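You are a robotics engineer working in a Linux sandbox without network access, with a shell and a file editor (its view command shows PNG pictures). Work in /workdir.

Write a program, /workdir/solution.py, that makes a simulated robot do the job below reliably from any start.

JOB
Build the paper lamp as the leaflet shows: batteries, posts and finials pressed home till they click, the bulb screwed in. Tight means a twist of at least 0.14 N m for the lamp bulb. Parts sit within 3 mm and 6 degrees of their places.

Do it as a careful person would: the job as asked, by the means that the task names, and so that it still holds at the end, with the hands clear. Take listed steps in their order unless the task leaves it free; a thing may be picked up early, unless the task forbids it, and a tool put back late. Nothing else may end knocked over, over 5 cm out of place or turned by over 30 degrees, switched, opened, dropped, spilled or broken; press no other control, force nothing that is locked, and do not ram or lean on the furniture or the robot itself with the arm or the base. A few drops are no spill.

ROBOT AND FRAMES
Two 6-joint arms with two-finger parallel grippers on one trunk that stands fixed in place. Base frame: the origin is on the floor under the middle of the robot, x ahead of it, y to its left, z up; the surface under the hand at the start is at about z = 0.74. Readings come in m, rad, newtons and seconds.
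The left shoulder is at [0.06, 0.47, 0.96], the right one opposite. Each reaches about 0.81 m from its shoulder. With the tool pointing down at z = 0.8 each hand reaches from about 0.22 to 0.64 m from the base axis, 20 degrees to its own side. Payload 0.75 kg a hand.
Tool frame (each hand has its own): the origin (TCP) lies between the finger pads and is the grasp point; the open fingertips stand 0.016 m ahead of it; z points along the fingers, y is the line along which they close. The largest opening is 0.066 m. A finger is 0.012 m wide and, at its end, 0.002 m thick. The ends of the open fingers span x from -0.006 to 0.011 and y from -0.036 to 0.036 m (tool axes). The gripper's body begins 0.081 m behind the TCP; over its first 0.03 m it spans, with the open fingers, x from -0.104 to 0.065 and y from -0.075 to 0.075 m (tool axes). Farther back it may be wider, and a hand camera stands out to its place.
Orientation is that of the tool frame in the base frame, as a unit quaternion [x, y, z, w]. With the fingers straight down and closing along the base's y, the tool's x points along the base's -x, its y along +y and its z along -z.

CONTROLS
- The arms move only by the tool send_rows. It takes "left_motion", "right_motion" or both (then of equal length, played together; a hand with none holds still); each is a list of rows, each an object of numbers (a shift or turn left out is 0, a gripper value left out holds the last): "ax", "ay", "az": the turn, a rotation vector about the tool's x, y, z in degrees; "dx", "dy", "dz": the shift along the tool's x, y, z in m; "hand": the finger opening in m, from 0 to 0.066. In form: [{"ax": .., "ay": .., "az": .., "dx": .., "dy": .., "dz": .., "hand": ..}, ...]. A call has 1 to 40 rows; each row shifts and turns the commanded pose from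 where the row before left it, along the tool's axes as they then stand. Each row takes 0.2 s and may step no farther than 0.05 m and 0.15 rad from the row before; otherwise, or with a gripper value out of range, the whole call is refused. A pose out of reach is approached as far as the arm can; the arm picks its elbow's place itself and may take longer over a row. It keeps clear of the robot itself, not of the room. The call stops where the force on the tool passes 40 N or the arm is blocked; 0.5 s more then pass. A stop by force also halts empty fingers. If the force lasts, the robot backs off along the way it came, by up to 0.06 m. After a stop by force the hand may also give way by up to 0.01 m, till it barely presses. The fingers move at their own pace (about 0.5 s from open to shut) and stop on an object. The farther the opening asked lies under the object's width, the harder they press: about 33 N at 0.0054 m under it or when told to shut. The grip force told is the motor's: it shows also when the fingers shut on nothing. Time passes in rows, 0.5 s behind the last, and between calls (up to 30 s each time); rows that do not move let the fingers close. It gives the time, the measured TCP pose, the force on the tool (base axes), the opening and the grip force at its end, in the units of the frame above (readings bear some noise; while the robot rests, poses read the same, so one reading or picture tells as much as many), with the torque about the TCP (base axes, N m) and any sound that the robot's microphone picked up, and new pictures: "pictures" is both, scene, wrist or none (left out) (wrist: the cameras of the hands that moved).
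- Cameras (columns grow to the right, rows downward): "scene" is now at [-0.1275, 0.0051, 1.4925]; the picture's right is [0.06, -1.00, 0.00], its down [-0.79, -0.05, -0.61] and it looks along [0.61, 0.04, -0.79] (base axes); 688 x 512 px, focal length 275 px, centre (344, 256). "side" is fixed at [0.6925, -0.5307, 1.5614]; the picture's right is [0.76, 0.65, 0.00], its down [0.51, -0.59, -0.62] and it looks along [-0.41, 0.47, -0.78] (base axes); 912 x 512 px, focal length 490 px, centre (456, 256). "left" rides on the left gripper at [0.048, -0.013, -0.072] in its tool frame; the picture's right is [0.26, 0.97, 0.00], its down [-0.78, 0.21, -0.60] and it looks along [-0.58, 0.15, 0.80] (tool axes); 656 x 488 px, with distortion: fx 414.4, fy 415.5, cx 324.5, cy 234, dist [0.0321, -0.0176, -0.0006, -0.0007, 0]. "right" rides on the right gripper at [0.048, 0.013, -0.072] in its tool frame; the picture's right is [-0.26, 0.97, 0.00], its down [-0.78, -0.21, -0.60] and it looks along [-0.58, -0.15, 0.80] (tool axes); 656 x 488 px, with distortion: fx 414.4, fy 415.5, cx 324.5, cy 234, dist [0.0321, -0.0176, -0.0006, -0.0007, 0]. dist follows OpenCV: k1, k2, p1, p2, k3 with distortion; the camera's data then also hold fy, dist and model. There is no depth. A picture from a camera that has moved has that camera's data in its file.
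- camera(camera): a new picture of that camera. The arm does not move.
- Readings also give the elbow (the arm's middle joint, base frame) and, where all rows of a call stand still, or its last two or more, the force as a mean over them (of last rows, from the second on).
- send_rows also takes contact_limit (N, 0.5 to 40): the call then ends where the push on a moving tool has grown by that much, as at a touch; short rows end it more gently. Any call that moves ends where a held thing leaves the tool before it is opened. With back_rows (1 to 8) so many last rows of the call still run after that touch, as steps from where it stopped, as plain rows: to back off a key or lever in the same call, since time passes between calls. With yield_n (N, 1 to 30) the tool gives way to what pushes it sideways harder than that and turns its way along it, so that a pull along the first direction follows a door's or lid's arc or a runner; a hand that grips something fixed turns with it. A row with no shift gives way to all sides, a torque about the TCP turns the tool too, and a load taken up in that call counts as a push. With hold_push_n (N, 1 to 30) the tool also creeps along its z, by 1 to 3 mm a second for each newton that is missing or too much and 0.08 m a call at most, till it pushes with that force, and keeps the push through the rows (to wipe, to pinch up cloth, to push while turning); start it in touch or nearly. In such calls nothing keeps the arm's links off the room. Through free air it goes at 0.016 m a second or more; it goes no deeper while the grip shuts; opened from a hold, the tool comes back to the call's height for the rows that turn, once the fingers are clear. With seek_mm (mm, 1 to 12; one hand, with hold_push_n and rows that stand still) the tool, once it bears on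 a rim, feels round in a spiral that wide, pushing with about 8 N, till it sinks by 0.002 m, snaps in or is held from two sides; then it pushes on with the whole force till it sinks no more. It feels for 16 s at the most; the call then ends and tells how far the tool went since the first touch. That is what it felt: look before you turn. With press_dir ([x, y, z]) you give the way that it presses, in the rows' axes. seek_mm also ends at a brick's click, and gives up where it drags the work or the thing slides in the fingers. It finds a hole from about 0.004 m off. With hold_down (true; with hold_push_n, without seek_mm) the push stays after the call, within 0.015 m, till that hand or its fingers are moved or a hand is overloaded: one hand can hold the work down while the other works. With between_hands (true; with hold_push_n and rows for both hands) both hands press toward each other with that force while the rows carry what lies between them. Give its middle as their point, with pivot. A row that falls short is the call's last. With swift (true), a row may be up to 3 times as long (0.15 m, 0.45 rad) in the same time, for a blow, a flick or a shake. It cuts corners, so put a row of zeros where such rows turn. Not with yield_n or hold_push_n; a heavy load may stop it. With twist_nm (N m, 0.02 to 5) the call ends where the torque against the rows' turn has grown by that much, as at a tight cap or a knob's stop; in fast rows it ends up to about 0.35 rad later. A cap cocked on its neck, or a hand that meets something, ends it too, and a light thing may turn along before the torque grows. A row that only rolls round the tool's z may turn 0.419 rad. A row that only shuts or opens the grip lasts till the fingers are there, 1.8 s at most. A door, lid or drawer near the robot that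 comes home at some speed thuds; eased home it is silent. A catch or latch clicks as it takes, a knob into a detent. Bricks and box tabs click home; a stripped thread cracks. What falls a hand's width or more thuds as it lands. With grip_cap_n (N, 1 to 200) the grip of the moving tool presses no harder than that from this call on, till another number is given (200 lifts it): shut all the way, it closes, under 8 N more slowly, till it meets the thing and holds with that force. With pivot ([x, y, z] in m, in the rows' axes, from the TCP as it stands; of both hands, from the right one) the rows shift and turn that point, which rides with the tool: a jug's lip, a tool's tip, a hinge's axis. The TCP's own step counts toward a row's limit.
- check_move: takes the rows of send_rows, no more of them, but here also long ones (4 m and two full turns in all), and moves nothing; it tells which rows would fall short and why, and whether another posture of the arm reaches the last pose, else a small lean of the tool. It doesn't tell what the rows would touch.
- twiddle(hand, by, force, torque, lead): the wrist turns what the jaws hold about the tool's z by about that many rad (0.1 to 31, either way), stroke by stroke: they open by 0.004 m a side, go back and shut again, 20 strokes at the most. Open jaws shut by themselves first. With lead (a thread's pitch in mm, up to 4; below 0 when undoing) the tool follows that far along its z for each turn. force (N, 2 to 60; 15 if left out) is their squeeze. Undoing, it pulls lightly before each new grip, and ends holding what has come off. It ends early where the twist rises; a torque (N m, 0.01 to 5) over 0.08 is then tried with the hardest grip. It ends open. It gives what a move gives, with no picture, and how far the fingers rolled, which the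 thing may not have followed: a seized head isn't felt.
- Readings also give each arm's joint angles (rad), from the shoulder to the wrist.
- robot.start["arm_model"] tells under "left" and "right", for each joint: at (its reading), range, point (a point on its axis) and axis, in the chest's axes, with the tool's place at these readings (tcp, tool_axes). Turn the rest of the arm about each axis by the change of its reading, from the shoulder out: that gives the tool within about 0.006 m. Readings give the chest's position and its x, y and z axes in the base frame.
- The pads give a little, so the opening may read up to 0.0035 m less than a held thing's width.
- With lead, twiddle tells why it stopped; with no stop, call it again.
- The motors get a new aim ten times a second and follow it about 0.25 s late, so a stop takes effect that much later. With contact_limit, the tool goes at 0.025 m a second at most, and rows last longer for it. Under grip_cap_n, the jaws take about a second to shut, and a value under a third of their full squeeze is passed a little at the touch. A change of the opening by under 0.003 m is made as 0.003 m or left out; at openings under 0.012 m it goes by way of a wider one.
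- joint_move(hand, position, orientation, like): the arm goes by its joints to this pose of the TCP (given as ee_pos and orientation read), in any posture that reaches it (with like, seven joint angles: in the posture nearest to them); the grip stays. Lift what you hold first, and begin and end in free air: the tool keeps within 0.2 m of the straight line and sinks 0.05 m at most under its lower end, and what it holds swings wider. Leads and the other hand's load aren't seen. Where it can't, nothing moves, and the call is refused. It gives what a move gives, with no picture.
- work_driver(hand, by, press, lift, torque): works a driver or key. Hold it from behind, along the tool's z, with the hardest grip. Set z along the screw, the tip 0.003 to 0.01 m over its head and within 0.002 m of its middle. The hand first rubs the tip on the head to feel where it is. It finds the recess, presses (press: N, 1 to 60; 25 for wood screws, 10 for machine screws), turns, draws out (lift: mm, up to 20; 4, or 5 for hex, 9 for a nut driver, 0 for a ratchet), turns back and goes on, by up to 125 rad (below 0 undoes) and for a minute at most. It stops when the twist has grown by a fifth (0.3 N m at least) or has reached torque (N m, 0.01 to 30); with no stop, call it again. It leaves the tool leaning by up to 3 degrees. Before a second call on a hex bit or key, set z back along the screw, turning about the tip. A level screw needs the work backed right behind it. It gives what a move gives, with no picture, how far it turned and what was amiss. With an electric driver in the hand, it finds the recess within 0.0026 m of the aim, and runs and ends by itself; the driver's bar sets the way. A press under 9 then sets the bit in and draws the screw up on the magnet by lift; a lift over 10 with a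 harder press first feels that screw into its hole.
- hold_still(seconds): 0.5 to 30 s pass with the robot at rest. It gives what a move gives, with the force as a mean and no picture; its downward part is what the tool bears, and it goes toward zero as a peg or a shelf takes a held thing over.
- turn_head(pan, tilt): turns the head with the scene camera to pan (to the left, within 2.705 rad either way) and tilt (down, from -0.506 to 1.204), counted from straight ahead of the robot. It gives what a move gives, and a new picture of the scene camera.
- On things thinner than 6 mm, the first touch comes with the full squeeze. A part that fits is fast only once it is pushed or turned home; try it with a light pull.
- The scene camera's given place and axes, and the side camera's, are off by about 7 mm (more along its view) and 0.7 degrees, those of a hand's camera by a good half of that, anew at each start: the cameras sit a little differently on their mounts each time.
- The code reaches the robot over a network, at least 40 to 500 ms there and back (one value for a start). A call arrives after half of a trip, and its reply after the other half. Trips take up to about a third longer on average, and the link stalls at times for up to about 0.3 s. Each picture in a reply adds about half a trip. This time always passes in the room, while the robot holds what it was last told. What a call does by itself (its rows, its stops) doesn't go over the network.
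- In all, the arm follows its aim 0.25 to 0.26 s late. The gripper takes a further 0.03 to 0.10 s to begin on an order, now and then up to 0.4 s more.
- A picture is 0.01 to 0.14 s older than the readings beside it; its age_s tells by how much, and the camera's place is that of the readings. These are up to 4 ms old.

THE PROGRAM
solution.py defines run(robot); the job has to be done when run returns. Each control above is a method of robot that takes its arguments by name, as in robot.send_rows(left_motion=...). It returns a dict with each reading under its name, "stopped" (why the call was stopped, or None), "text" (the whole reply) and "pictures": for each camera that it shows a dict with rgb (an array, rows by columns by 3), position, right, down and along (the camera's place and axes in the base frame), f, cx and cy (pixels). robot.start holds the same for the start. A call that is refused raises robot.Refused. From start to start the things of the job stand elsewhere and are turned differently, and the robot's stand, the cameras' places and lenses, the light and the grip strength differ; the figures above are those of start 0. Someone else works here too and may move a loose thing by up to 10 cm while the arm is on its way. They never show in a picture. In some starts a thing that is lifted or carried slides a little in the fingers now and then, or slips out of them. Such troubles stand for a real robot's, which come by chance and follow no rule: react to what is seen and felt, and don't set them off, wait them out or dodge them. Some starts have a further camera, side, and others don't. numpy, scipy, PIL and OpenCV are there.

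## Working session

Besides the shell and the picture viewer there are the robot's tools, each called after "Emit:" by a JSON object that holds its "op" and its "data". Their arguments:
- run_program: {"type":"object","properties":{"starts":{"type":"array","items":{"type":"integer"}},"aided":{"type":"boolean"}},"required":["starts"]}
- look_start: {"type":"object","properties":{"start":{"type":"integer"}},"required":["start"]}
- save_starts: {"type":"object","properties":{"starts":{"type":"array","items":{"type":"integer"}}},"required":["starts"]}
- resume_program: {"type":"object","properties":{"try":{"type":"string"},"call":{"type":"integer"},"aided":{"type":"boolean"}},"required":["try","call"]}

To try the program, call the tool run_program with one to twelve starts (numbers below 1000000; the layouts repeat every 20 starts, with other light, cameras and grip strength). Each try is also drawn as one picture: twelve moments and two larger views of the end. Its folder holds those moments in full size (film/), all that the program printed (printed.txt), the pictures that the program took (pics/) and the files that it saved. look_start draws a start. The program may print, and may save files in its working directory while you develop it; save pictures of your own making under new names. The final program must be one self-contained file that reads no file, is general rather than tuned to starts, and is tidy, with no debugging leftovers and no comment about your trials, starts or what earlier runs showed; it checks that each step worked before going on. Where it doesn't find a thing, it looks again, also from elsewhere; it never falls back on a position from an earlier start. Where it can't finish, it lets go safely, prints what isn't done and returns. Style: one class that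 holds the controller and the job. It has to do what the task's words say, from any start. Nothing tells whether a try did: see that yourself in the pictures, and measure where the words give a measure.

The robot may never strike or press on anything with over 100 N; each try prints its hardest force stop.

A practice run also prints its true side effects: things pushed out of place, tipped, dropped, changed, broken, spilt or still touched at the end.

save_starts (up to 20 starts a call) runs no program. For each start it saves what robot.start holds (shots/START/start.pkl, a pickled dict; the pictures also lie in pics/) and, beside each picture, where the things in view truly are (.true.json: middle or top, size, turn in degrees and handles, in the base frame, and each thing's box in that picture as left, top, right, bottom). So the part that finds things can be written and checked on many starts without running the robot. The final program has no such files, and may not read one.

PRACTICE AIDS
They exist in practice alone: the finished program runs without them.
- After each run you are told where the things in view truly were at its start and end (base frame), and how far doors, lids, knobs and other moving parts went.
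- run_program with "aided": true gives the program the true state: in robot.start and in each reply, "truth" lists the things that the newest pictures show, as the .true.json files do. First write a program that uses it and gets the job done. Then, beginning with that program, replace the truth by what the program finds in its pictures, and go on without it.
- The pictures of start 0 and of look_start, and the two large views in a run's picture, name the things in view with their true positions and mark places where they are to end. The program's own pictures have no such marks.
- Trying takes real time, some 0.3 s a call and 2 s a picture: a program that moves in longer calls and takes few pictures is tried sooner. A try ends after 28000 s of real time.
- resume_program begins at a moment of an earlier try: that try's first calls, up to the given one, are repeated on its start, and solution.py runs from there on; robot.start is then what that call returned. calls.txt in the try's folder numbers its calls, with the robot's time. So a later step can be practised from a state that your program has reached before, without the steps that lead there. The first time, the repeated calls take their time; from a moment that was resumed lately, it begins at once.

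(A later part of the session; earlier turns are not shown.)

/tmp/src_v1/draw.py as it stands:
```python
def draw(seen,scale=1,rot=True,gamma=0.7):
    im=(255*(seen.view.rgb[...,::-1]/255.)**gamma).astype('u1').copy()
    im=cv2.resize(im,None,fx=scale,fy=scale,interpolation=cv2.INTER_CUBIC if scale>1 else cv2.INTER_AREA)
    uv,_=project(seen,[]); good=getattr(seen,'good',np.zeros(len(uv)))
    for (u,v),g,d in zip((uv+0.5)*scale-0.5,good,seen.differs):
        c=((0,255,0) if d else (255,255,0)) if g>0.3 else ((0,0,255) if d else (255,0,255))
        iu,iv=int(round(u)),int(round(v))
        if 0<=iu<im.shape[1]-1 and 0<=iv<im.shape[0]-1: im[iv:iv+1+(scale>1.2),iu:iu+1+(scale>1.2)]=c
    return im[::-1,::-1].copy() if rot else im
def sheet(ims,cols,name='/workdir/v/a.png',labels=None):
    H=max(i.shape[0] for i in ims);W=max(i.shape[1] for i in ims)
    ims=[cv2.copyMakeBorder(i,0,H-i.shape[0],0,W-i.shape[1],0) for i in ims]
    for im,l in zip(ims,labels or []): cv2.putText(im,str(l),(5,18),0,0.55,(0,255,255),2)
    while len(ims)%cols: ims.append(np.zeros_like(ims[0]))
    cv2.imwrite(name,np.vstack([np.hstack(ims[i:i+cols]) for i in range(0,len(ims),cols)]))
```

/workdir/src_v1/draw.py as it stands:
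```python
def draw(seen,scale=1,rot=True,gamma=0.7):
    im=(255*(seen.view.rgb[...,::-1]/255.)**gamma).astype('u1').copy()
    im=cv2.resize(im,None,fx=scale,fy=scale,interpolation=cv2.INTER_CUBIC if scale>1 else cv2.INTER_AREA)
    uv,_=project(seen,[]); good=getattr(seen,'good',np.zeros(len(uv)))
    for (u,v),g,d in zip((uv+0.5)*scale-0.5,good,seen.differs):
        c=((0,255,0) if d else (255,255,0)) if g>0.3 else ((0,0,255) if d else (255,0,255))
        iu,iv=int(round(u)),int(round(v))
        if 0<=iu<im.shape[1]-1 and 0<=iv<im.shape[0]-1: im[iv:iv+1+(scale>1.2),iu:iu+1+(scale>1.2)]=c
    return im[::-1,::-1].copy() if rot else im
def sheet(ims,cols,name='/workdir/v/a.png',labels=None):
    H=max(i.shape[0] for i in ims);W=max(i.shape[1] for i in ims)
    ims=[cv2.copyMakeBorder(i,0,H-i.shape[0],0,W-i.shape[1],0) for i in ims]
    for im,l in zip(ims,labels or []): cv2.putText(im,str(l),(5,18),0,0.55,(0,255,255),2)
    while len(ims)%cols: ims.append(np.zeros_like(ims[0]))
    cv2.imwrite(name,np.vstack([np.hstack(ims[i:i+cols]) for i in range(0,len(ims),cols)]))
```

Emit:
{"op": "run_program", "data": {"starts": [100,101,103,105,107,108,109,117]}}

```text
start 100: the program ran to its end; ended at 1867 s after 1129 calls; force stops 0; side effects: none; picture: runs/015_start100/film.png
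truly, at the start (base frame, m): paper panel middle [0.33, -0.148, 0.816], turned 0.0 degrees; paper panel middle [0.33, -0.208, 0.816], turned 0.0 degrees; paper panel middle [0.33, -0.268, 0.816], turned 0.0 degrees; paper panel middle [0.33, -0.328, 0.816], turned 0.0 degrees; top frame middle [0.49, 0.22, 0.767], turned -90.0 degrees; lamp roof middle [0.5, -0.19, 0.771], turned -90.0 degrees; lamp battery middle [0.3, 0.079, 0.756], turned -19.0 degrees; lamp battery middle [0.344, -0.008, 0.756], turned -82.0 degrees; lamp bulb middle [0.352, -0.09, 0.765], turned 142.0 degrees; corner post middle [0.335, 0.15, 0.837], turned -90.0 degrees; brass finial middle [0.443, -0.284, 0.759], turned 18.0 degrees; corner post middle [0.335, 0.215, 0.837], turned -90.0 degrees; brass finial middle [0.578, -0.193, 0.759], turned 75.0 degrees; corner post middle [0.335, 0.28, 0.837], turned -90.0 degrees; brass finial middle [0.411, -0.154, 0.759], turned -73.0 degrees; corner post middle [0.335, 0.345, 0.837], turned -90.0 degrees
truly, at the end (base frame, m): paper panel middle [0.547, 0.002, 0.846], turned 88.0 degrees; paper panel middle [0.426, 0.006, 0.846], turned -92.0 degrees; paper panel middle [0.489, 0.063, 0.846], turned -2.0 degrees; paper panel middle [0.485, -0.056, 0.846], turned 178.0 degrees; top frame middle [0.486, 0.003, 0.92], turned -92.0 degrees; lamp roof middle [0.485, 0.003, 0.941], turned -92.0 degrees; lamp battery middle [0.524, -0.016, 0.784], turned -96.0 degrees; lamp battery middle [0.525, 0.02, 0.784], turned 174.0 degrees; lamp bulb middle [0.487, 0.003, 0.814], turned -137.0 degrees; corner post middle [0.544, -0.059, 0.85], turned 177.0 degrees; brass finial middle [0.549, 0.061, 0.937], turned -14.0 degrees; corner post middle [0.429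, 0.065, 0.85], turned 178.0 degrees; brass finial middle [0.429, 0.065, 0.937], turned 164.0 degrees; corner post middle [0.424, -0.055, 0.85], turned 88.0 degrees; brass finial middle [0.424, -0.055, 0.937], turned -31.0 degrees; corner post middle [0.549, 0.061, 0.85], turned 89.0 degrees
Setback: the post does not go in.
Setback: the post is not where it was.
Setback: the post is not where it was.
Setback: the panel is not where it was.
Setback: the panel is not where it was.
Setback: the panel is not where it was.
Setback: the panel is not where it was.
Setback: the finial is not where it was.
Setback: the finial is not where it was.
Setback: the finial is not where it was.
Setback: no finial is within reach.
Setback: no finial is within reach.
Setback: no finial is within reach.
Setback: no finial is within reach.
Setback: the finial lies another way round than it seemed.
Setback: the roof is not where it was.
Setback: the roof is not where it was.
The lamp is built.

start 101: the program ran to its end; ended at 163 s after 84 calls; force stops 0; side effects: none; picture: runs/015_start101/film.png
truly, at the start (base frame, m): paper panel middle [0.33, -0.198, 0.816], turned 0.0 degrees; paper panel middle [0.33, -0.258, 0.816], turned 0.0 degrees; paper panel middle [0.33, -0.318, 0.816], turned 0.0 degrees; paper panel middle [0.33, -0.378, 0.816], turned 0.0 degrees; top frame middle [0.49, 0.17, 0.767], turned -90.0 degrees; lamp roof middle [0.532, -0.268, 0.771], turned -17.0 degrees; lamp battery middle [0.282, -0.141, 0.756], turned -83.0 degrees; lamp battery middle [0.364, -0.152, 0.756], turned -24.0 degrees; lamp bulb middle [0.371, -0.039, 0.765], turned 29.0 degrees; corner post middle [0.335, 0.1, 0.837], turned -90.0 degrees; brass finial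 middle [0.321, -0.161, 0.759], turned 41.0 degrees; corner post middle [0.335, 0.165, 0.837], turned -90.0 degrees; brass finial middle [0.341, -0.44, 0.759], turned -25.0 degrees; corner post middle [0.335, 0.23, 0.837], turned -90.0 degrees; brass finial middle [0.429, -0.328, 0.759], turned -16.0 degrees; corner post middle [0.335, 0.295, 0.837], turned -90.0 degrees
truly, at the end (base frame, m): paper panel middle [0.33, -0.197, 0.816], turned 0.0 degrees; paper panel middle [0.33, -0.257, 0.816], turned 0.0 degrees; paper panel middle [0.33, -0.317, 0.816], turned 0.0 degrees; paper panel middle [0.33, -0.377, 0.816], turned 0.0 degrees; top frame middle [0.49, 0.17, 0.767], turned -90.0 degrees; lamp roof middle [0.532, -0.268, 0.771], turned -17.0 degrees; lamp battery middle [0.282, -0.141, 0.756], turned -83.0 degrees; lamp battery middle [0.528, -0.032, 0.784], turned -98.0 degrees; lamp bulb middle [0.372, -0.039, 0.765], turned 29.0 degrees; corner post middle [0.335, 0.1, 0.837], turned -90.0 degrees; brass finial middle [0.321, -0.161, 0.759], turned 41.0 degrees; corner post middle [0.335, 0.165, 0.837], turned -90.0 degrees; brass finial middle [0.341, -0.44, 0.759], turned -25.0 degrees; corner post middle [0.335, 0.23, 0.837], turned -90.0 degrees; brass finial middle [0.429, -0.328, 0.759], turned -16.0 degrees; corner post middle [0.335, 0.295, 0.837], turned -90.0 degrees
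Setback: no battery is within reach.
Setback: no battery is within reach.
Setback: no battery is within reach.
Setback: no battery is within reach.
Setback: no battery is within reach.
Setback: no battery is within reach.
Setback: no battery is within reach.
Setback: no battery is within reach.
Setback: no battery is within reach.
Setback: no battery is within reach.
Setback: battery 2 could not be put in.
Not put in: 1 x battery, 1 x bulb, 4 x post, 4 x panel, 1 x frame, 4 x finial, 1 x roof.

start 103: the program ran to its end; ended at 530 s after 267 calls; force stops 0; side effects: none; picture: runs/015_start103/film.png
truly, at the start (base frame, m): paper panel middle [0.38, -0.148, 0.816], turned 0.0 degrees; paper panel middle [0.38, -0.208, 0.816], turned 0.0 degrees; paper panel middle [0.38, -0.268, 0.816], turned 0.0 degrees; paper panel middle [0.38, -0.328, 0.816], turned 0.0 degrees; top frame middle [0.54, 0.22, 0.767], turned -90.0 degrees; lamp roof middle [0.512, -0.181, 0.771], turned 63.0 degrees; lamp battery middle [0.353, -0.049, 0.756], turned -47.0 degrees; lamp battery middle [0.433, -0.054, 0.756], turned 31.0 degrees; lamp bulb middle [0.346, 0.014, 0.765], turned 147.0 degrees; corner post middle [0.385, 0.15, 0.837], turned -90.0 degrees; brass finial middle [0.57, -0.348, 0.759], turned -160.0 degrees; corner post middle [0.385, 0.215, 0.837], turned -90.0 degrees; brass finial middle [0.623, -0.31, 0.759], turned 153.0 degrees; corner post middle [0.385, 0.28, 0.837], turned -90.0 degrees; brass finial middle [0.54, -0.289, 0.759], turned -13.0 degrees; corner post middle [0.385, 0.345, 0.837], turned -90.0 degrees
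truly, at the end (base frame, m): paper panel middle [0.38, -0.148, 0.816], turned 0.0 degrees; paper panel middle [0.38, -0.208, 0.816], turned 0.0 degrees; paper panel middle [0.38, -0.268, 0.816], turned 0.0 degrees; paper panel middle [0.38, -0.328, 0.816], turned 0.0 degrees; top frame middle [0.54, 0.22, 0.767], turned -90.0 degrees; lamp roof middle [0.512, -0.181, 0.771], turned 63.0 degrees; lamp battery middle [0.576, 0.025, 0.784], turned 94.0 degrees; lamp battery middle [0.578, -0.011, 0.784], turned -129.0 degrees; lamp bulb middle [0.539, 0.006, 0.822], turned -38.0 degrees; corner post middle [0.385, 0.15, 0.837], turned -90.0 degrees; brass finial middle [0.57, -0.348, 0.759], turned -160.0 degrees; corner post middle [0.385, 0.215, 0.837], turned -90.0 degrees; brass finial middle [0.623, -0.31, 0.759], turned 153.0 degrees; corner post middle [0.385, 0.28, 0.837], turned -90.0 degrees; brass finial middle [0.54, -0.289, 0.759], turned -13.0 degrees; corner post middle [0.385, 0.345, 0.837], turned -90.0 degrees
Setback: the bulb is not where it was.
Setback: the bulb is not where it was.
Setback: the bulb is not where it was.
Setback: the bulb is not where it was.
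Setback: the bulb is not where it was.
Setback: the bulb is not where it was.
Setback: the bulb is not where it was.
Setback: a straight way is out of reach.
Setback: a straight way is out of reach.
Setback: the bulb is not where it was.
Setback: bulb 1 could not be put in.
Not put in: 1 x bulb, 4 x post, 4 x panel, 1 x frame, 4 x finial, 1 x roof.

start 105: the program ran to its end; ended at 1329 s after 854 calls; force stops 0; side effects: none; picture: runs/015_start105/film.png
truly, at the start (base frame, m): paper panel middle [0.33, -0.148, 0.816], turned 0.0 degrees; paper panel middle [0.33, -0.208, 0.816], turned 0.0 degrees; paper panel middle [0.33, -0.268, 0.816], turned 0.0 degrees; paper panel middle [0.33, -0.328, 0.816], turned 0.0 degrees; top frame middle [0.49, 0.22, 0.767], turned -90.0 degrees; lamp roof middle [0.514, -0.232, 0.771], turned 25.0 degrees; lamp battery middle [0.312, 0.049, 0.756], turned 10.0 degrees; lamp battery middle [0.321, 0.111, 0.756], turned -48.0 degrees; lamp bulb middle [0.335, -0.06, 0.784], turned -90.0 degrees; corner post middle [0.335, 0.15, 0.837], turned -90.0 degrees; brass finial middle [0.497, -0.116, 0.759], turned -91.0 degrees; corner post middle [0.335, 0.215, 0.837], turned -90.0 degrees; brass finial middle [0.479, -0.378, 0.759], turned -119.0 degrees; corner post middle [0.335, 0.28, 0.837], turned -90.0 degrees; brass finial middle [0.49, -0.329, 0.759], turned -22.0 degrees; corner post middle [0.335, 0.345, 0.837], turned -90.0 degrees
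truly, at the end (base frame, m): paper panel middle [0.551, -0.003, 0.846], turned 89.0 degrees; paper panel middle [0.431, -0.001, 0.846], turned -91.0 degrees; paper panel middle [0.491, -0.061, 0.846], turned 178.0 degrees; paper panel middle [0.493, 0.058, 0.846], turned -1.0 degrees; top frame middle [0.492, -0.002, 0.92], turned -91.0 degrees; lamp roof middle [0.492, -0.001, 0.941], turned -1.0 degrees; lamp battery middle [0.529, -0.02, 0.784], turned 160.0 degrees; lamp battery middle [0.529, 0.016, 0.784], turned 108.0 degrees; lamp bulb middle [0.491, -0.001, 0.814], turned -46.0 degrees; corner post middle [0.55, -0.062, 0.85], turned 179.0 degrees; brass finial middle [0.43, -0.06, 0.937], turned -151.0 degrees; corner post middle [0.432, 0.06, 0.85], turned 89.0 degrees; brass finial middle [0.55, -0.062, 0.937], turned -43.0 degrees; corner post middle [0.43, -0.06, 0.85], turned 0.0 degrees; brass finial middle [0.432, 0.06, 0.937], turned 53.0 degrees; corner post middle [0.552, 0.058, 0.85], turned 90.0 degrees
Setback: the jaws missed the panel.
Setback: the panel is not where it was.
Setback: the panel is not where it was.
The lamp is built.

start 107: the program ran to its end; ended at 1608 s after 1088 calls; force stops 0; side effects: none; picture: runs/015_start107/film.png
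truly, at the start (base frame, m): paper panel middle [0.28, -0.148, 0.816], turned 0.0 degrees; paper panel middle [0.28, -0.208, 0.816], turned 0.0 degrees; paper panel middle [0.28, -0.268, 0.816], turned 0.0 degrees; paper panel middle [0.28, -0.328, 0.816], turned 0.0 degrees; top frame middle [0.44, 0.22, 0.767], turned -90.0 degrees; lamp roof middle [0.473, -0.168, 0.771], turned -171.0 degrees; lamp battery middle [0.259, -0.04, 0.756], turned -41.0 degrees; lamp battery middle [0.234, 0.034, 0.756], turned 67.0 degrees; lamp bulb middle [0.337, -0.056, 0.765], turned -14.0 degrees; corner post middle [0.285, 0.15, 0.837], turned -90.0 degrees; brass finial middle [0.417, -0.27, 0.759], turned 103.0 degrees; corner post middle [0.285, 0.215, 0.837], turned -90.0 degrees; brass finial middle [0.374, -0.361, 0.759], turned 158.0 degrees; corner post middle [0.285, 0.28, 0.837], turned -90.0 degrees; brass finial middle [0.305, -0.118, 0.759], turned 164.0 degrees; corner post middle [0.285, 0.345, 0.837], turned -90.0 degrees
truly, at the end (base frame, m): paper panel middle [0.494, -0.003, 0.846], turned 88.0 degrees; paper panel middle [0.437, 0.06, 0.846], turned -2.0 degrees; paper panel middle [0.375, 0.003, 0.846], turned -92.0 degrees; paper panel middle [0.432, -0.06, 0.846], turned 178.0 degrees; top frame middle [0.434, 0.001, 0.92], turned -2.0 degrees; lamp roof middle [0.435, 0.001, 0.941], turned 178.0 degrees; lamp battery middle [0.473, 0.016, 0.784], turned 178.0 degrees; lamp battery middle [0.472, -0.02, 0.784], turned -95.0 degrees; lamp bulb middle [0.435, 0.0, 0.814], turned -69.0 degrees; corner post middle [0.492, -0.063, 0.85], turned -91.0 degrees; brass finial middle [0.497, 0.057, 0.937], turned 27.0 degrees; corner post middle [0.372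, -0.058, 0.85], turned -3.0 degrees; brass finial middle [0.492, -0.063, 0.937], turned 52.0 degrees; corner post middle [0.497, 0.057, 0.85], turned -2.0 degrees; brass finial middle [0.372, -0.058, 0.937], turned 71.0 degrees; corner post middle [0.377, 0.062, 0.85], turned 88.0 degrees
Setback: the bulb is not in its socket.
Setback: the panel is not where it was.
Setback: the panel is not where it was.
Setback: the panel is not where it was.
Setback: the panel is not where it was.
Setback: the finial does not go in.
Setback: the finial does not go in.
Setback: the finial lies another way round than it seemed.
Setback: the finial is not where it was.
Setback: the finial lies another way round than it seemed.
The lamp is built.

start 108: the program ran to its end; ended at 2021 s after 1018 calls; force stops 1, the hardest at 40 N; side effects: none; picture: runs/015_start108/film.png
truly, at the start (base frame, m): paper panel middle [0.33, -0.148, 0.816], turned 0.0 degrees; paper panel middle [0.33, -0.208, 0.816], turned 0.0 degrees; paper panel middle [0.33, -0.268, 0.816], turned 0.0 degrees; paper panel middle [0.33, -0.328, 0.816], turned 0.0 degrees; top frame middle [0.49, 0.22, 0.767], turned -90.0 degrees; lamp roof middle [0.5, -0.19, 0.771], turned -90.0 degrees; lamp battery middle [0.307, -0.007, 0.756], turned 5.0 degrees; lamp battery middle [0.466, -0.108, 0.756], turned 79.0 degrees; lamp bulb middle [0.358, -0.101, 0.765], turned -24.0 degrees; corner post middle [0.335, 0.15, 0.837], turned -90.0 degrees; brass finial middle [0.419, -0.29, 0.759], turned -3.0 degrees; corner post middle [0.335, 0.215, 0.837], turned -90.0 degrees; brass finial middle [0.574, -0.139, 0.759], turned -106.0 degrees; corner post middle [0.335, 0.28, 0.837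], turned -90.0 degrees; brass finial middle [0.495, -0.316, 0.759], turned -69.0 degrees; corner post middle [0.335, 0.345, 0.837], turned -90.0 degrees
truly, at the end (base frame, m): paper panel middle [0.559, 0.002, 0.846], turned 90.0 degrees; paper panel middle [0.5, 0.064, 0.846], turned 0.0 degrees; paper panel middle [0.439, 0.003, 0.846], turned -90.0 degrees; paper panel middle [0.498, -0.056, 0.846], turned 180.0 degrees; top frame middle [0.5, 0.003, 0.92], turned -91.0 degrees; lamp roof middle [0.499, 0.002, 0.941], turned -1.0 degrees; lamp battery middle [0.537, 0.021, 0.784], turned 151.0 degrees; lamp battery middle [0.537, -0.015, 0.784], turned -154.0 degrees; lamp bulb middle [0.499, 0.003, 0.814], turned 24.0 degrees; corner post middle [0.559, -0.057, 0.85], turned 180.0 degrees; brass finial middle [0.559, -0.057, 0.937], turned -93.0 degrees; corner post middle [0.44, 0.064, 0.85], turned 180.0 degrees; brass finial middle [0.439, -0.056, 0.937], turned -94.0 degrees; corner post middle [0.439, -0.056, 0.85], turned 0.0 degrees; brass finial middle [0.56, 0.063, 0.937], turned -100.0 degrees; corner post middle [0.56, 0.063, 0.85], turned 90.0 degrees
Setback: there is no room to turn the bulb.
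Setback: the panel is not where it was.
Setback: the panel is not where it was.
Setback: the panel is not where it was.
Setback: the panel is not where it was.
Setback: the panel is not where it was.
Setback: the panel is not where it was.
The lamp is built.

start 109: the program ran to its end; ended at 1783 s after 996 calls; force stops 2, the hardest at 40 N; side effects: none; picture: runs/015_start109/film.png
truly, at the start (base frame, m): paper panel middle [0.33, -0.148, 0.816], turned 0.0 degrees; paper panel middle [0.33, -0.208, 0.816], turned 0.0 degrees; paper panel middle [0.33, -0.268, 0.816], turned 0.0 degrees; paper panel middle [0.33, -0.328, 0.816], turned 0.0 degrees; top frame middle [0.49, 0.22, 0.767], turned -90.0 degrees; lamp roof middle [0.464, -0.208, 0.771], turned 98.0 degrees; lamp battery middle [0.285, -0.04, 0.756], turned 60.0 degrees; lamp battery middle [0.382, -0.041, 0.756], turned 4.0 degrees; lamp bulb middle [0.347, -0.12, 0.765], turned -78.0 degrees; corner post middle [0.335, 0.15, 0.837], turned -90.0 degrees; brass finial middle [0.475, -0.317, 0.759], turned 11.0 degrees; corner post middle [0.335, 0.215, 0.837], turned -90.0 degrees; brass finial middle [0.582, -0.294, 0.759], turned 131.0 degrees; corner post middle [0.335, 0.28, 0.837], turned -90.0 degrees; brass finial middle [0.422, -0.343, 0.759], turned 117.0 degrees; corner post middle [0.335, 0.345, 0.837], turned -90.0 degrees
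truly, at the end (base frame, m): paper panel middle [0.548, -0.002, 0.846], turned 90.0 degrees; paper panel middle [0.428, -0.003, 0.846], turned -90.0 degrees; paper panel middle [0.488, 0.057, 0.846], turned 0.0 degrees; paper panel middle [0.487, -0.062, 0.846], turned -180.0 degrees; top frame middle [0.489, -0.003, 0.92], turned -90.0 degrees; lamp roof middle [0.49, -0.003, 0.941], turned 90.0 degrees; lamp battery middle [0.526, 0.016, 0.784], turned -95.0 degrees; lamp battery middle [0.526, -0.02, 0.784], turned -176.0 degrees; lamp bulb middle [0.488, -0.002, 0.814], turned 74.0 degrees; corner post middle [0.548, -0.062, 0.85], turned -180.0 degrees; brass finial middle [0.548, 0.058, 0.937], turned -30.0 degrees; corner post middle [0.428, 0.057, 0.85], turned -179.0 degrees; brass finial middle [0.428, 0.057, 0.937], turned 101.0 degrees; corner post middle [0.428, -0.063, 0.85], turned 0.0 degrees; brass finial middle [0.548, -0.062, 0.937], turned 29.0 degrees; corner post middle [0.548, 0.058, 0.85], turned 91.0 degrees
Setback: no bulb is within reach.
Setback: the bulb is not in its socket.
Setback: the panel is not where it was.
Setback: the panel is not where it was.
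Setback: the panel is not where it was.
Setback: the panel is not where it was.
Setback: the panel is not where it was.
Setback: the panel is not where it was.
Setback: the finial is not where it was.
The lamp is built.

start 117: the program ran to its end; ended at 1020 s after 467 calls; force stops 0; side effects: none; picture: runs/015_start117/film.png
truly, at the start (base frame, m): paper panel middle [0.43, -0.148, 0.816], turned 0.0 degrees; paper panel middle [0.43, -0.208, 0.816], turned 0.0 degrees; paper panel middle [0.43, -0.268, 0.816], turned 0.0 degrees; paper panel middle [0.43, -0.328, 0.816], turned 0.0 degrees; top frame middle [0.59, 0.22, 0.767], turned -90.0 degrees; lamp roof middle [0.621, -0.152, 0.771], turned -173.0 degrees; lamp battery middle [0.386, -0.029, 0.756], turned 70.0 degrees; lamp battery middle [0.493, -0.054, 0.756], turned -17.0 degrees; lamp bulb middle [0.476, -0.019, 0.765], turned -35.0 degrees; corner post middle [0.435, 0.15, 0.837], turned -90.0 degrees; brass finial middle [0.523, -0.239, 0.759], turned 159.0 degrees; corner post middle [0.435, 0.215, 0.837], turned -90.0 degrees; brass finial middle [0.587, -0.358, 0.759], turned 51.0 degrees; corner post middle [0.435, 0.28, 0.837], turned -90.0 degrees; brass finial middle [0.521, -0.197, 0.759], turned 67.0 degrees; corner post middle [0.435, 0.345, 0.837], turned -90.0 degrees
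truly, at the end (base frame, m): paper panel middle [0.43, -0.146, 0.816], turned 0.0 degrees; paper panel middle [0.43, -0.206, 0.816], turned 0.0 degrees; paper panel middle [0.43, -0.266, 0.816], turned 0.0 degrees; paper panel middle [0.43, -0.326, 0.816], turned 0.0 degrees; top frame middle [0.59, 0.22, 0.767], turned -90.0 degrees; lamp roof middle [0.621, -0.152, 0.771], turned -173.0 degrees; lamp battery middle [0.6, 0.039, 0.784], turned 104.0 degrees; lamp battery middle [0.602, 0.003, 0.784], turned -104.0 degrees; lamp bulb middle [0.563, 0.019, 0.814], turned 102.0 degrees; corner post middle [0.627, -0.038, 0.85], turned -177.0 degrees; brass finial middle [0.523, -0.239, 0.759], turned 159.0 degrees; corner post middle [0.5, 0.075, 0.85], turned -86.0 degrees; brass finial middle [0.587, -0.358, 0.759], turned 51.0 degrees; corner post middle [0.507, -0.045, 0.85], turned -86.0 degrees; brass finial middle [0.521, -0.197, 0.759], turned 67.0 degrees; corner post middle [0.62, 0.082, 0.85], turned 4.0 degrees
Setback: no battery is within reach.
Setback: no battery is within reach.
Setback: no battery is within reach.
Setback: no panel is within reach.
Setback: no panel is within reach.
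Setback: no panel is within reach.
Setback: no panel is within reach.
Setback: no panel is within reach.
Setback: no panel is within reach.
Setback: no panel is within reach.
Setback: no panel is within reach.
Setback: no panel is within reach.
Setback: no panel is within reach.
Setback: panel 1 could not be put in.
Not put in: 4 x panel, 1 x frame, 4 x finial, 1 x roof.
```

View /workdir/runs/015_start100/film.png

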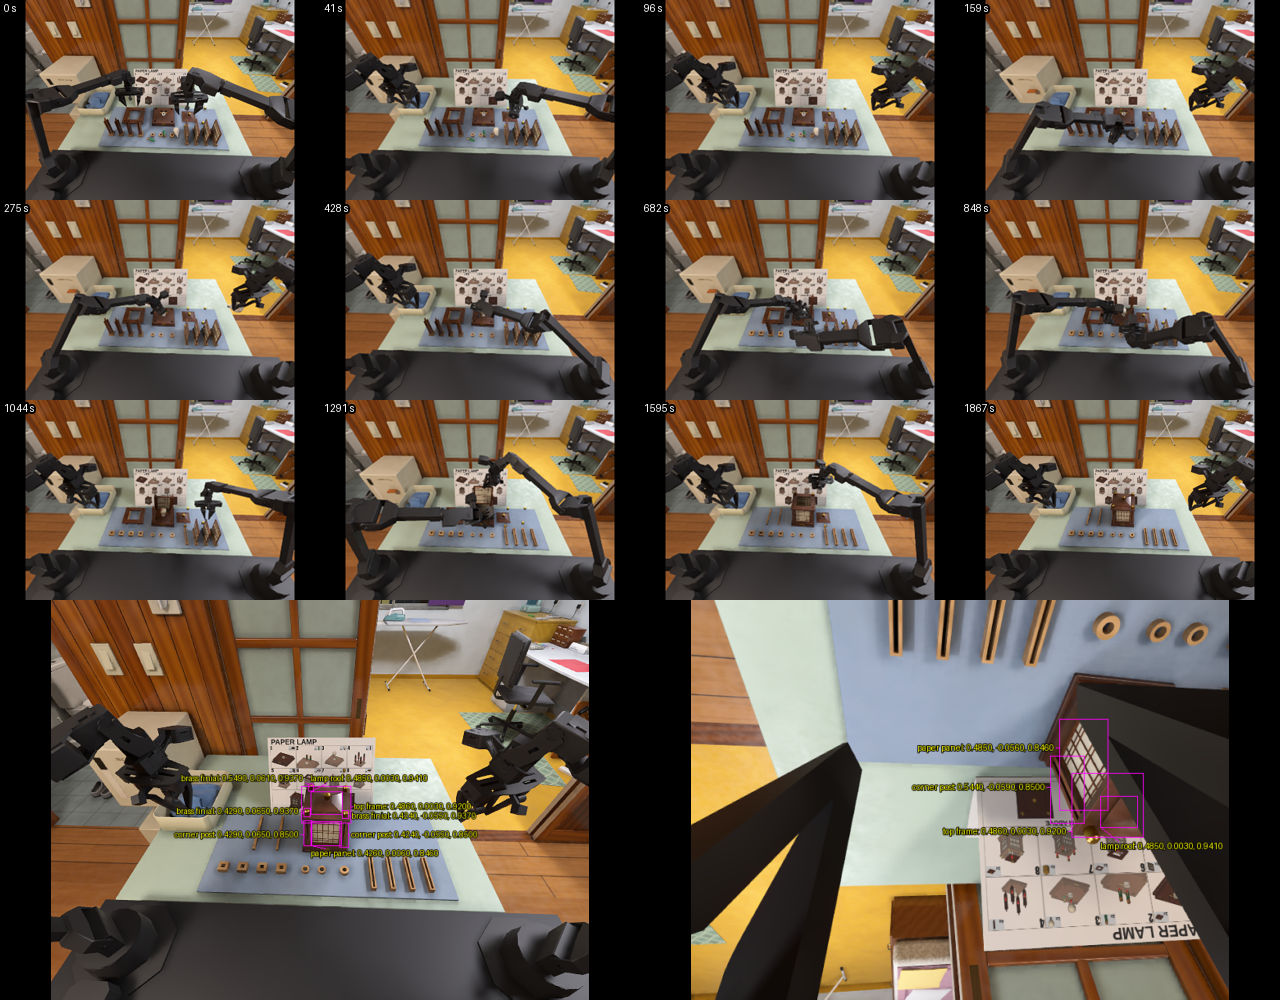

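```bash
cd /workdir; for r in runs/015*; do tail -1 $r/dev.txt; done; for r in 100 105 108; do echo "== $r"; grep -v CHECKP runs/015_start$r/dev.txt | grep -B1 "SETBACK the \(panel\|post\|roof\|finial\) is not where" | grep -v -e "^--" -e SETB | cut -c1-170; done
```

```text
[1129 1867] cpu 227.6 real 4145 MB 230
[84 162] cpu 23.42 real 301.6 MB 166
[267 530] cpu 67.6 real 963 MB 193
[854 1329] cpu 160.5 real 2939 MB 265
[1088 1608] cpu 215.7 real 3784 MB 297
[1018 2021] cpu 216.7 real 4381 MB 228
[996 1783] cpu 183.5 real 3990 MB 227
[467 1020] cpu 90.61 real 2109 MB 241
== 100
[472 752] see 123 r [-0.5, -0.3, -0.3, 2.1, -0.5, -0.4] 0.76/356 post 0.88/2 [0.1, -0.2, -0.0, 0.4, -0.0, -1.6]
[478 787] see 125 r [-0.4, -0.5, -0.3, 1.0, -1.0, 0.3] 0.77/419 post 1.00/4 [-0.0, 0.2, -0.1, 3.8, 2.2, 1.4]
[546 931] see 142 r [0.1, -0.2, -0.1, -0.4, -0.1, 0.2] 0.65/390 panel 0.20/98 [-0.0, -0.0, 0.0, -0.1, 0.0, 0.0]
[611 1031] see 161 r [-0.3, -1.1, -0.8, 1.0, 0.6, -0.7] 0.52/495 panel 0.17/55 [-0.0, 0.0, 0.0, -0.4, 0.0, -0.1]
[712 1168] see 190 r [0.0, -0.1, -0.0, 0.1, 0.2, 0.2] 0.49/230 panel 0.21/108 [0.0, 0.1, 0.0, 0.3, -0.0, -0.1]
[766 1247] see 207 r [-0.0, -0.0, 0.1, -0.3, 0.4, 1.3] 0.53/477 panel 0.13/136 [0.0, -0.0, -0.0, -0.2, 0.0, 0.3]
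[934 1499] see 254 r [0.0, 0.0, 0.0, 0.0, 0.0, 0.0] 0.37/178 finial 0.58/57 [0.0, 0.0, 0.0, 0.0, 0.0, 0.0]
[945 1528] see 259 r [0.0, 0.0, 0.0, 0.0, 0.0, 0.0] 0.39/178 finial 0.65/57 [0.0, 0.0, 0.0, 0.0, 0.0, 0.0]
[951 1553] see 261 r [0.0, 0.0, 0.0, 0.0, 0.0, 0.0] 0.35/183 finial 0.91/53 [0.0, 0.0, 0.0, 0.0, 0.0, 0.0]
[1033 1706] see 283 r [0.2, -0.0, 0.6, -0.3, 0.2, -0.5] 0.43/230 roof 0.32/165 [0.5, 11.0, 0.2, 23.6, -13.5, 13.0]
[1098 1811] see 302 l [0.4, 0.2, 0.0, 0.3, 1.0, 2.2] 0.72/327 roof 0.14/48 [0.0, 0.2, -0.1, -0.5, -1.0, -0.8]
== 105
[492 799] see 126 r [-0.2, -1.0, -0.6, -1.1, 0.8, -1.6] 0.70/449 panel 0.23/69 [-0.0, -0.0, 0.0, -1.5, -0.0, -0.0]
[559 896] see 145 r [0.1, -0.3, -0.3, -2.5, 0.8, -1.8] 0.64/360 panel 0.11/107 [-0.0, 0.0, 0.0, -0.6, -0.0, -0.1]
== 108
[510 1054] see 124 r [0.3, -0.6, -0.4, -0.6, 0.9, -0.7] 0.67/593 panel 0.14/85 [0.0, -0.0, 0.0, -0.2, -0.0, 0.0]
[615 1224] see 155 l [-0.4, -0.1, -0.0, -0.9, -0.7, -0.2] 0.77/574 panel 0.01/63 [0.0, -0.1, -0.0, -1.8, -0.2, 0.4]
[620 1242] see 157 r [0.3, 0.1, -0.1, 0.1, -0.0, 1.5] 0.58/423 panel 0.07/73 [0.0, 0.0, 0.0, -0.0, -0.0, 0.0]
[624 1255] see 159 r [0.1, 0.2, -0.2, -0.1, 0.1, 0.9] 0.40/279 panel 0.05/65 [-0.0, 0.0, 0.0, 0.1, 0.0, 0.0]
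[628 1268] see 161 r [-0.2, -0.4, 0.1, -0.2, 0.5, -0.8] 0.66/453 panel 0.19/66 [-0.2, 0.2, -1.4, -11.5, -3.9, 1.5]
[761 1529] see 201 r [0.2, 0.1, 0.0, 0.0, 0.5, 0.7] 0.61/394 panel 0.03/117 [-0.0, 0.0, 0.0, -0.0, -0.0, -0.0]
```

```bash
cd /workdir && ls && wc -l *.py src*/*.py 2>/dev/null | tail -30 && cat build.sh
```

```text
ba.pkl
build.sh
lag.pkl
pics
runs
shots
solution.py
src
src_v1
start0
tools
v
    24 src/shapes0.py
    12 src/t1.py
   345 src/vision.py
   325 src/vision0.py
    48 src/ways.py
   523 src_v1/core.py
    77 src_v1/dev.py
    15 src_v1/draw.py
    18 src_v1/exp1.py
    31 src_v1/exp10.py
    36 src_v1/exp2.py
    26 src_v1/exp3.py
   128 src_v1/exp4.py
    19 src_v1/exp5.py
    82 src_v1/exp6.py
    26 src_v1/exp7.py
    14 src_v1/exp8.py
    17 src_v1/exp9.py
    60 src_v1/explib.py
   418 src_v1/job.py
   169 src_v1/kin.py
    50 src_v1/kin0.py
   197 src_v1/model.py
    38 src_v1/model0.py
    24 src_v1/shapes0.py
    12 src_v1/t1.py
   345 src_v1/vision.py
   325 src_v1/vision0.py
    46 src_v1/ways.py
  7734 total
#!/bin/bash
# build.sh exp -> solution.py with dev harness
cd /workdir/src; cat kin.py vision.py model.py ways.py core.py $( [ -f job.py ] && echo job.py ) draw.py dev.py $(for f in "$@"; do echo $f.py; done) > ../solution.py; python3 -c "import ast;ast.parse(open('../solution.py').read())"
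```

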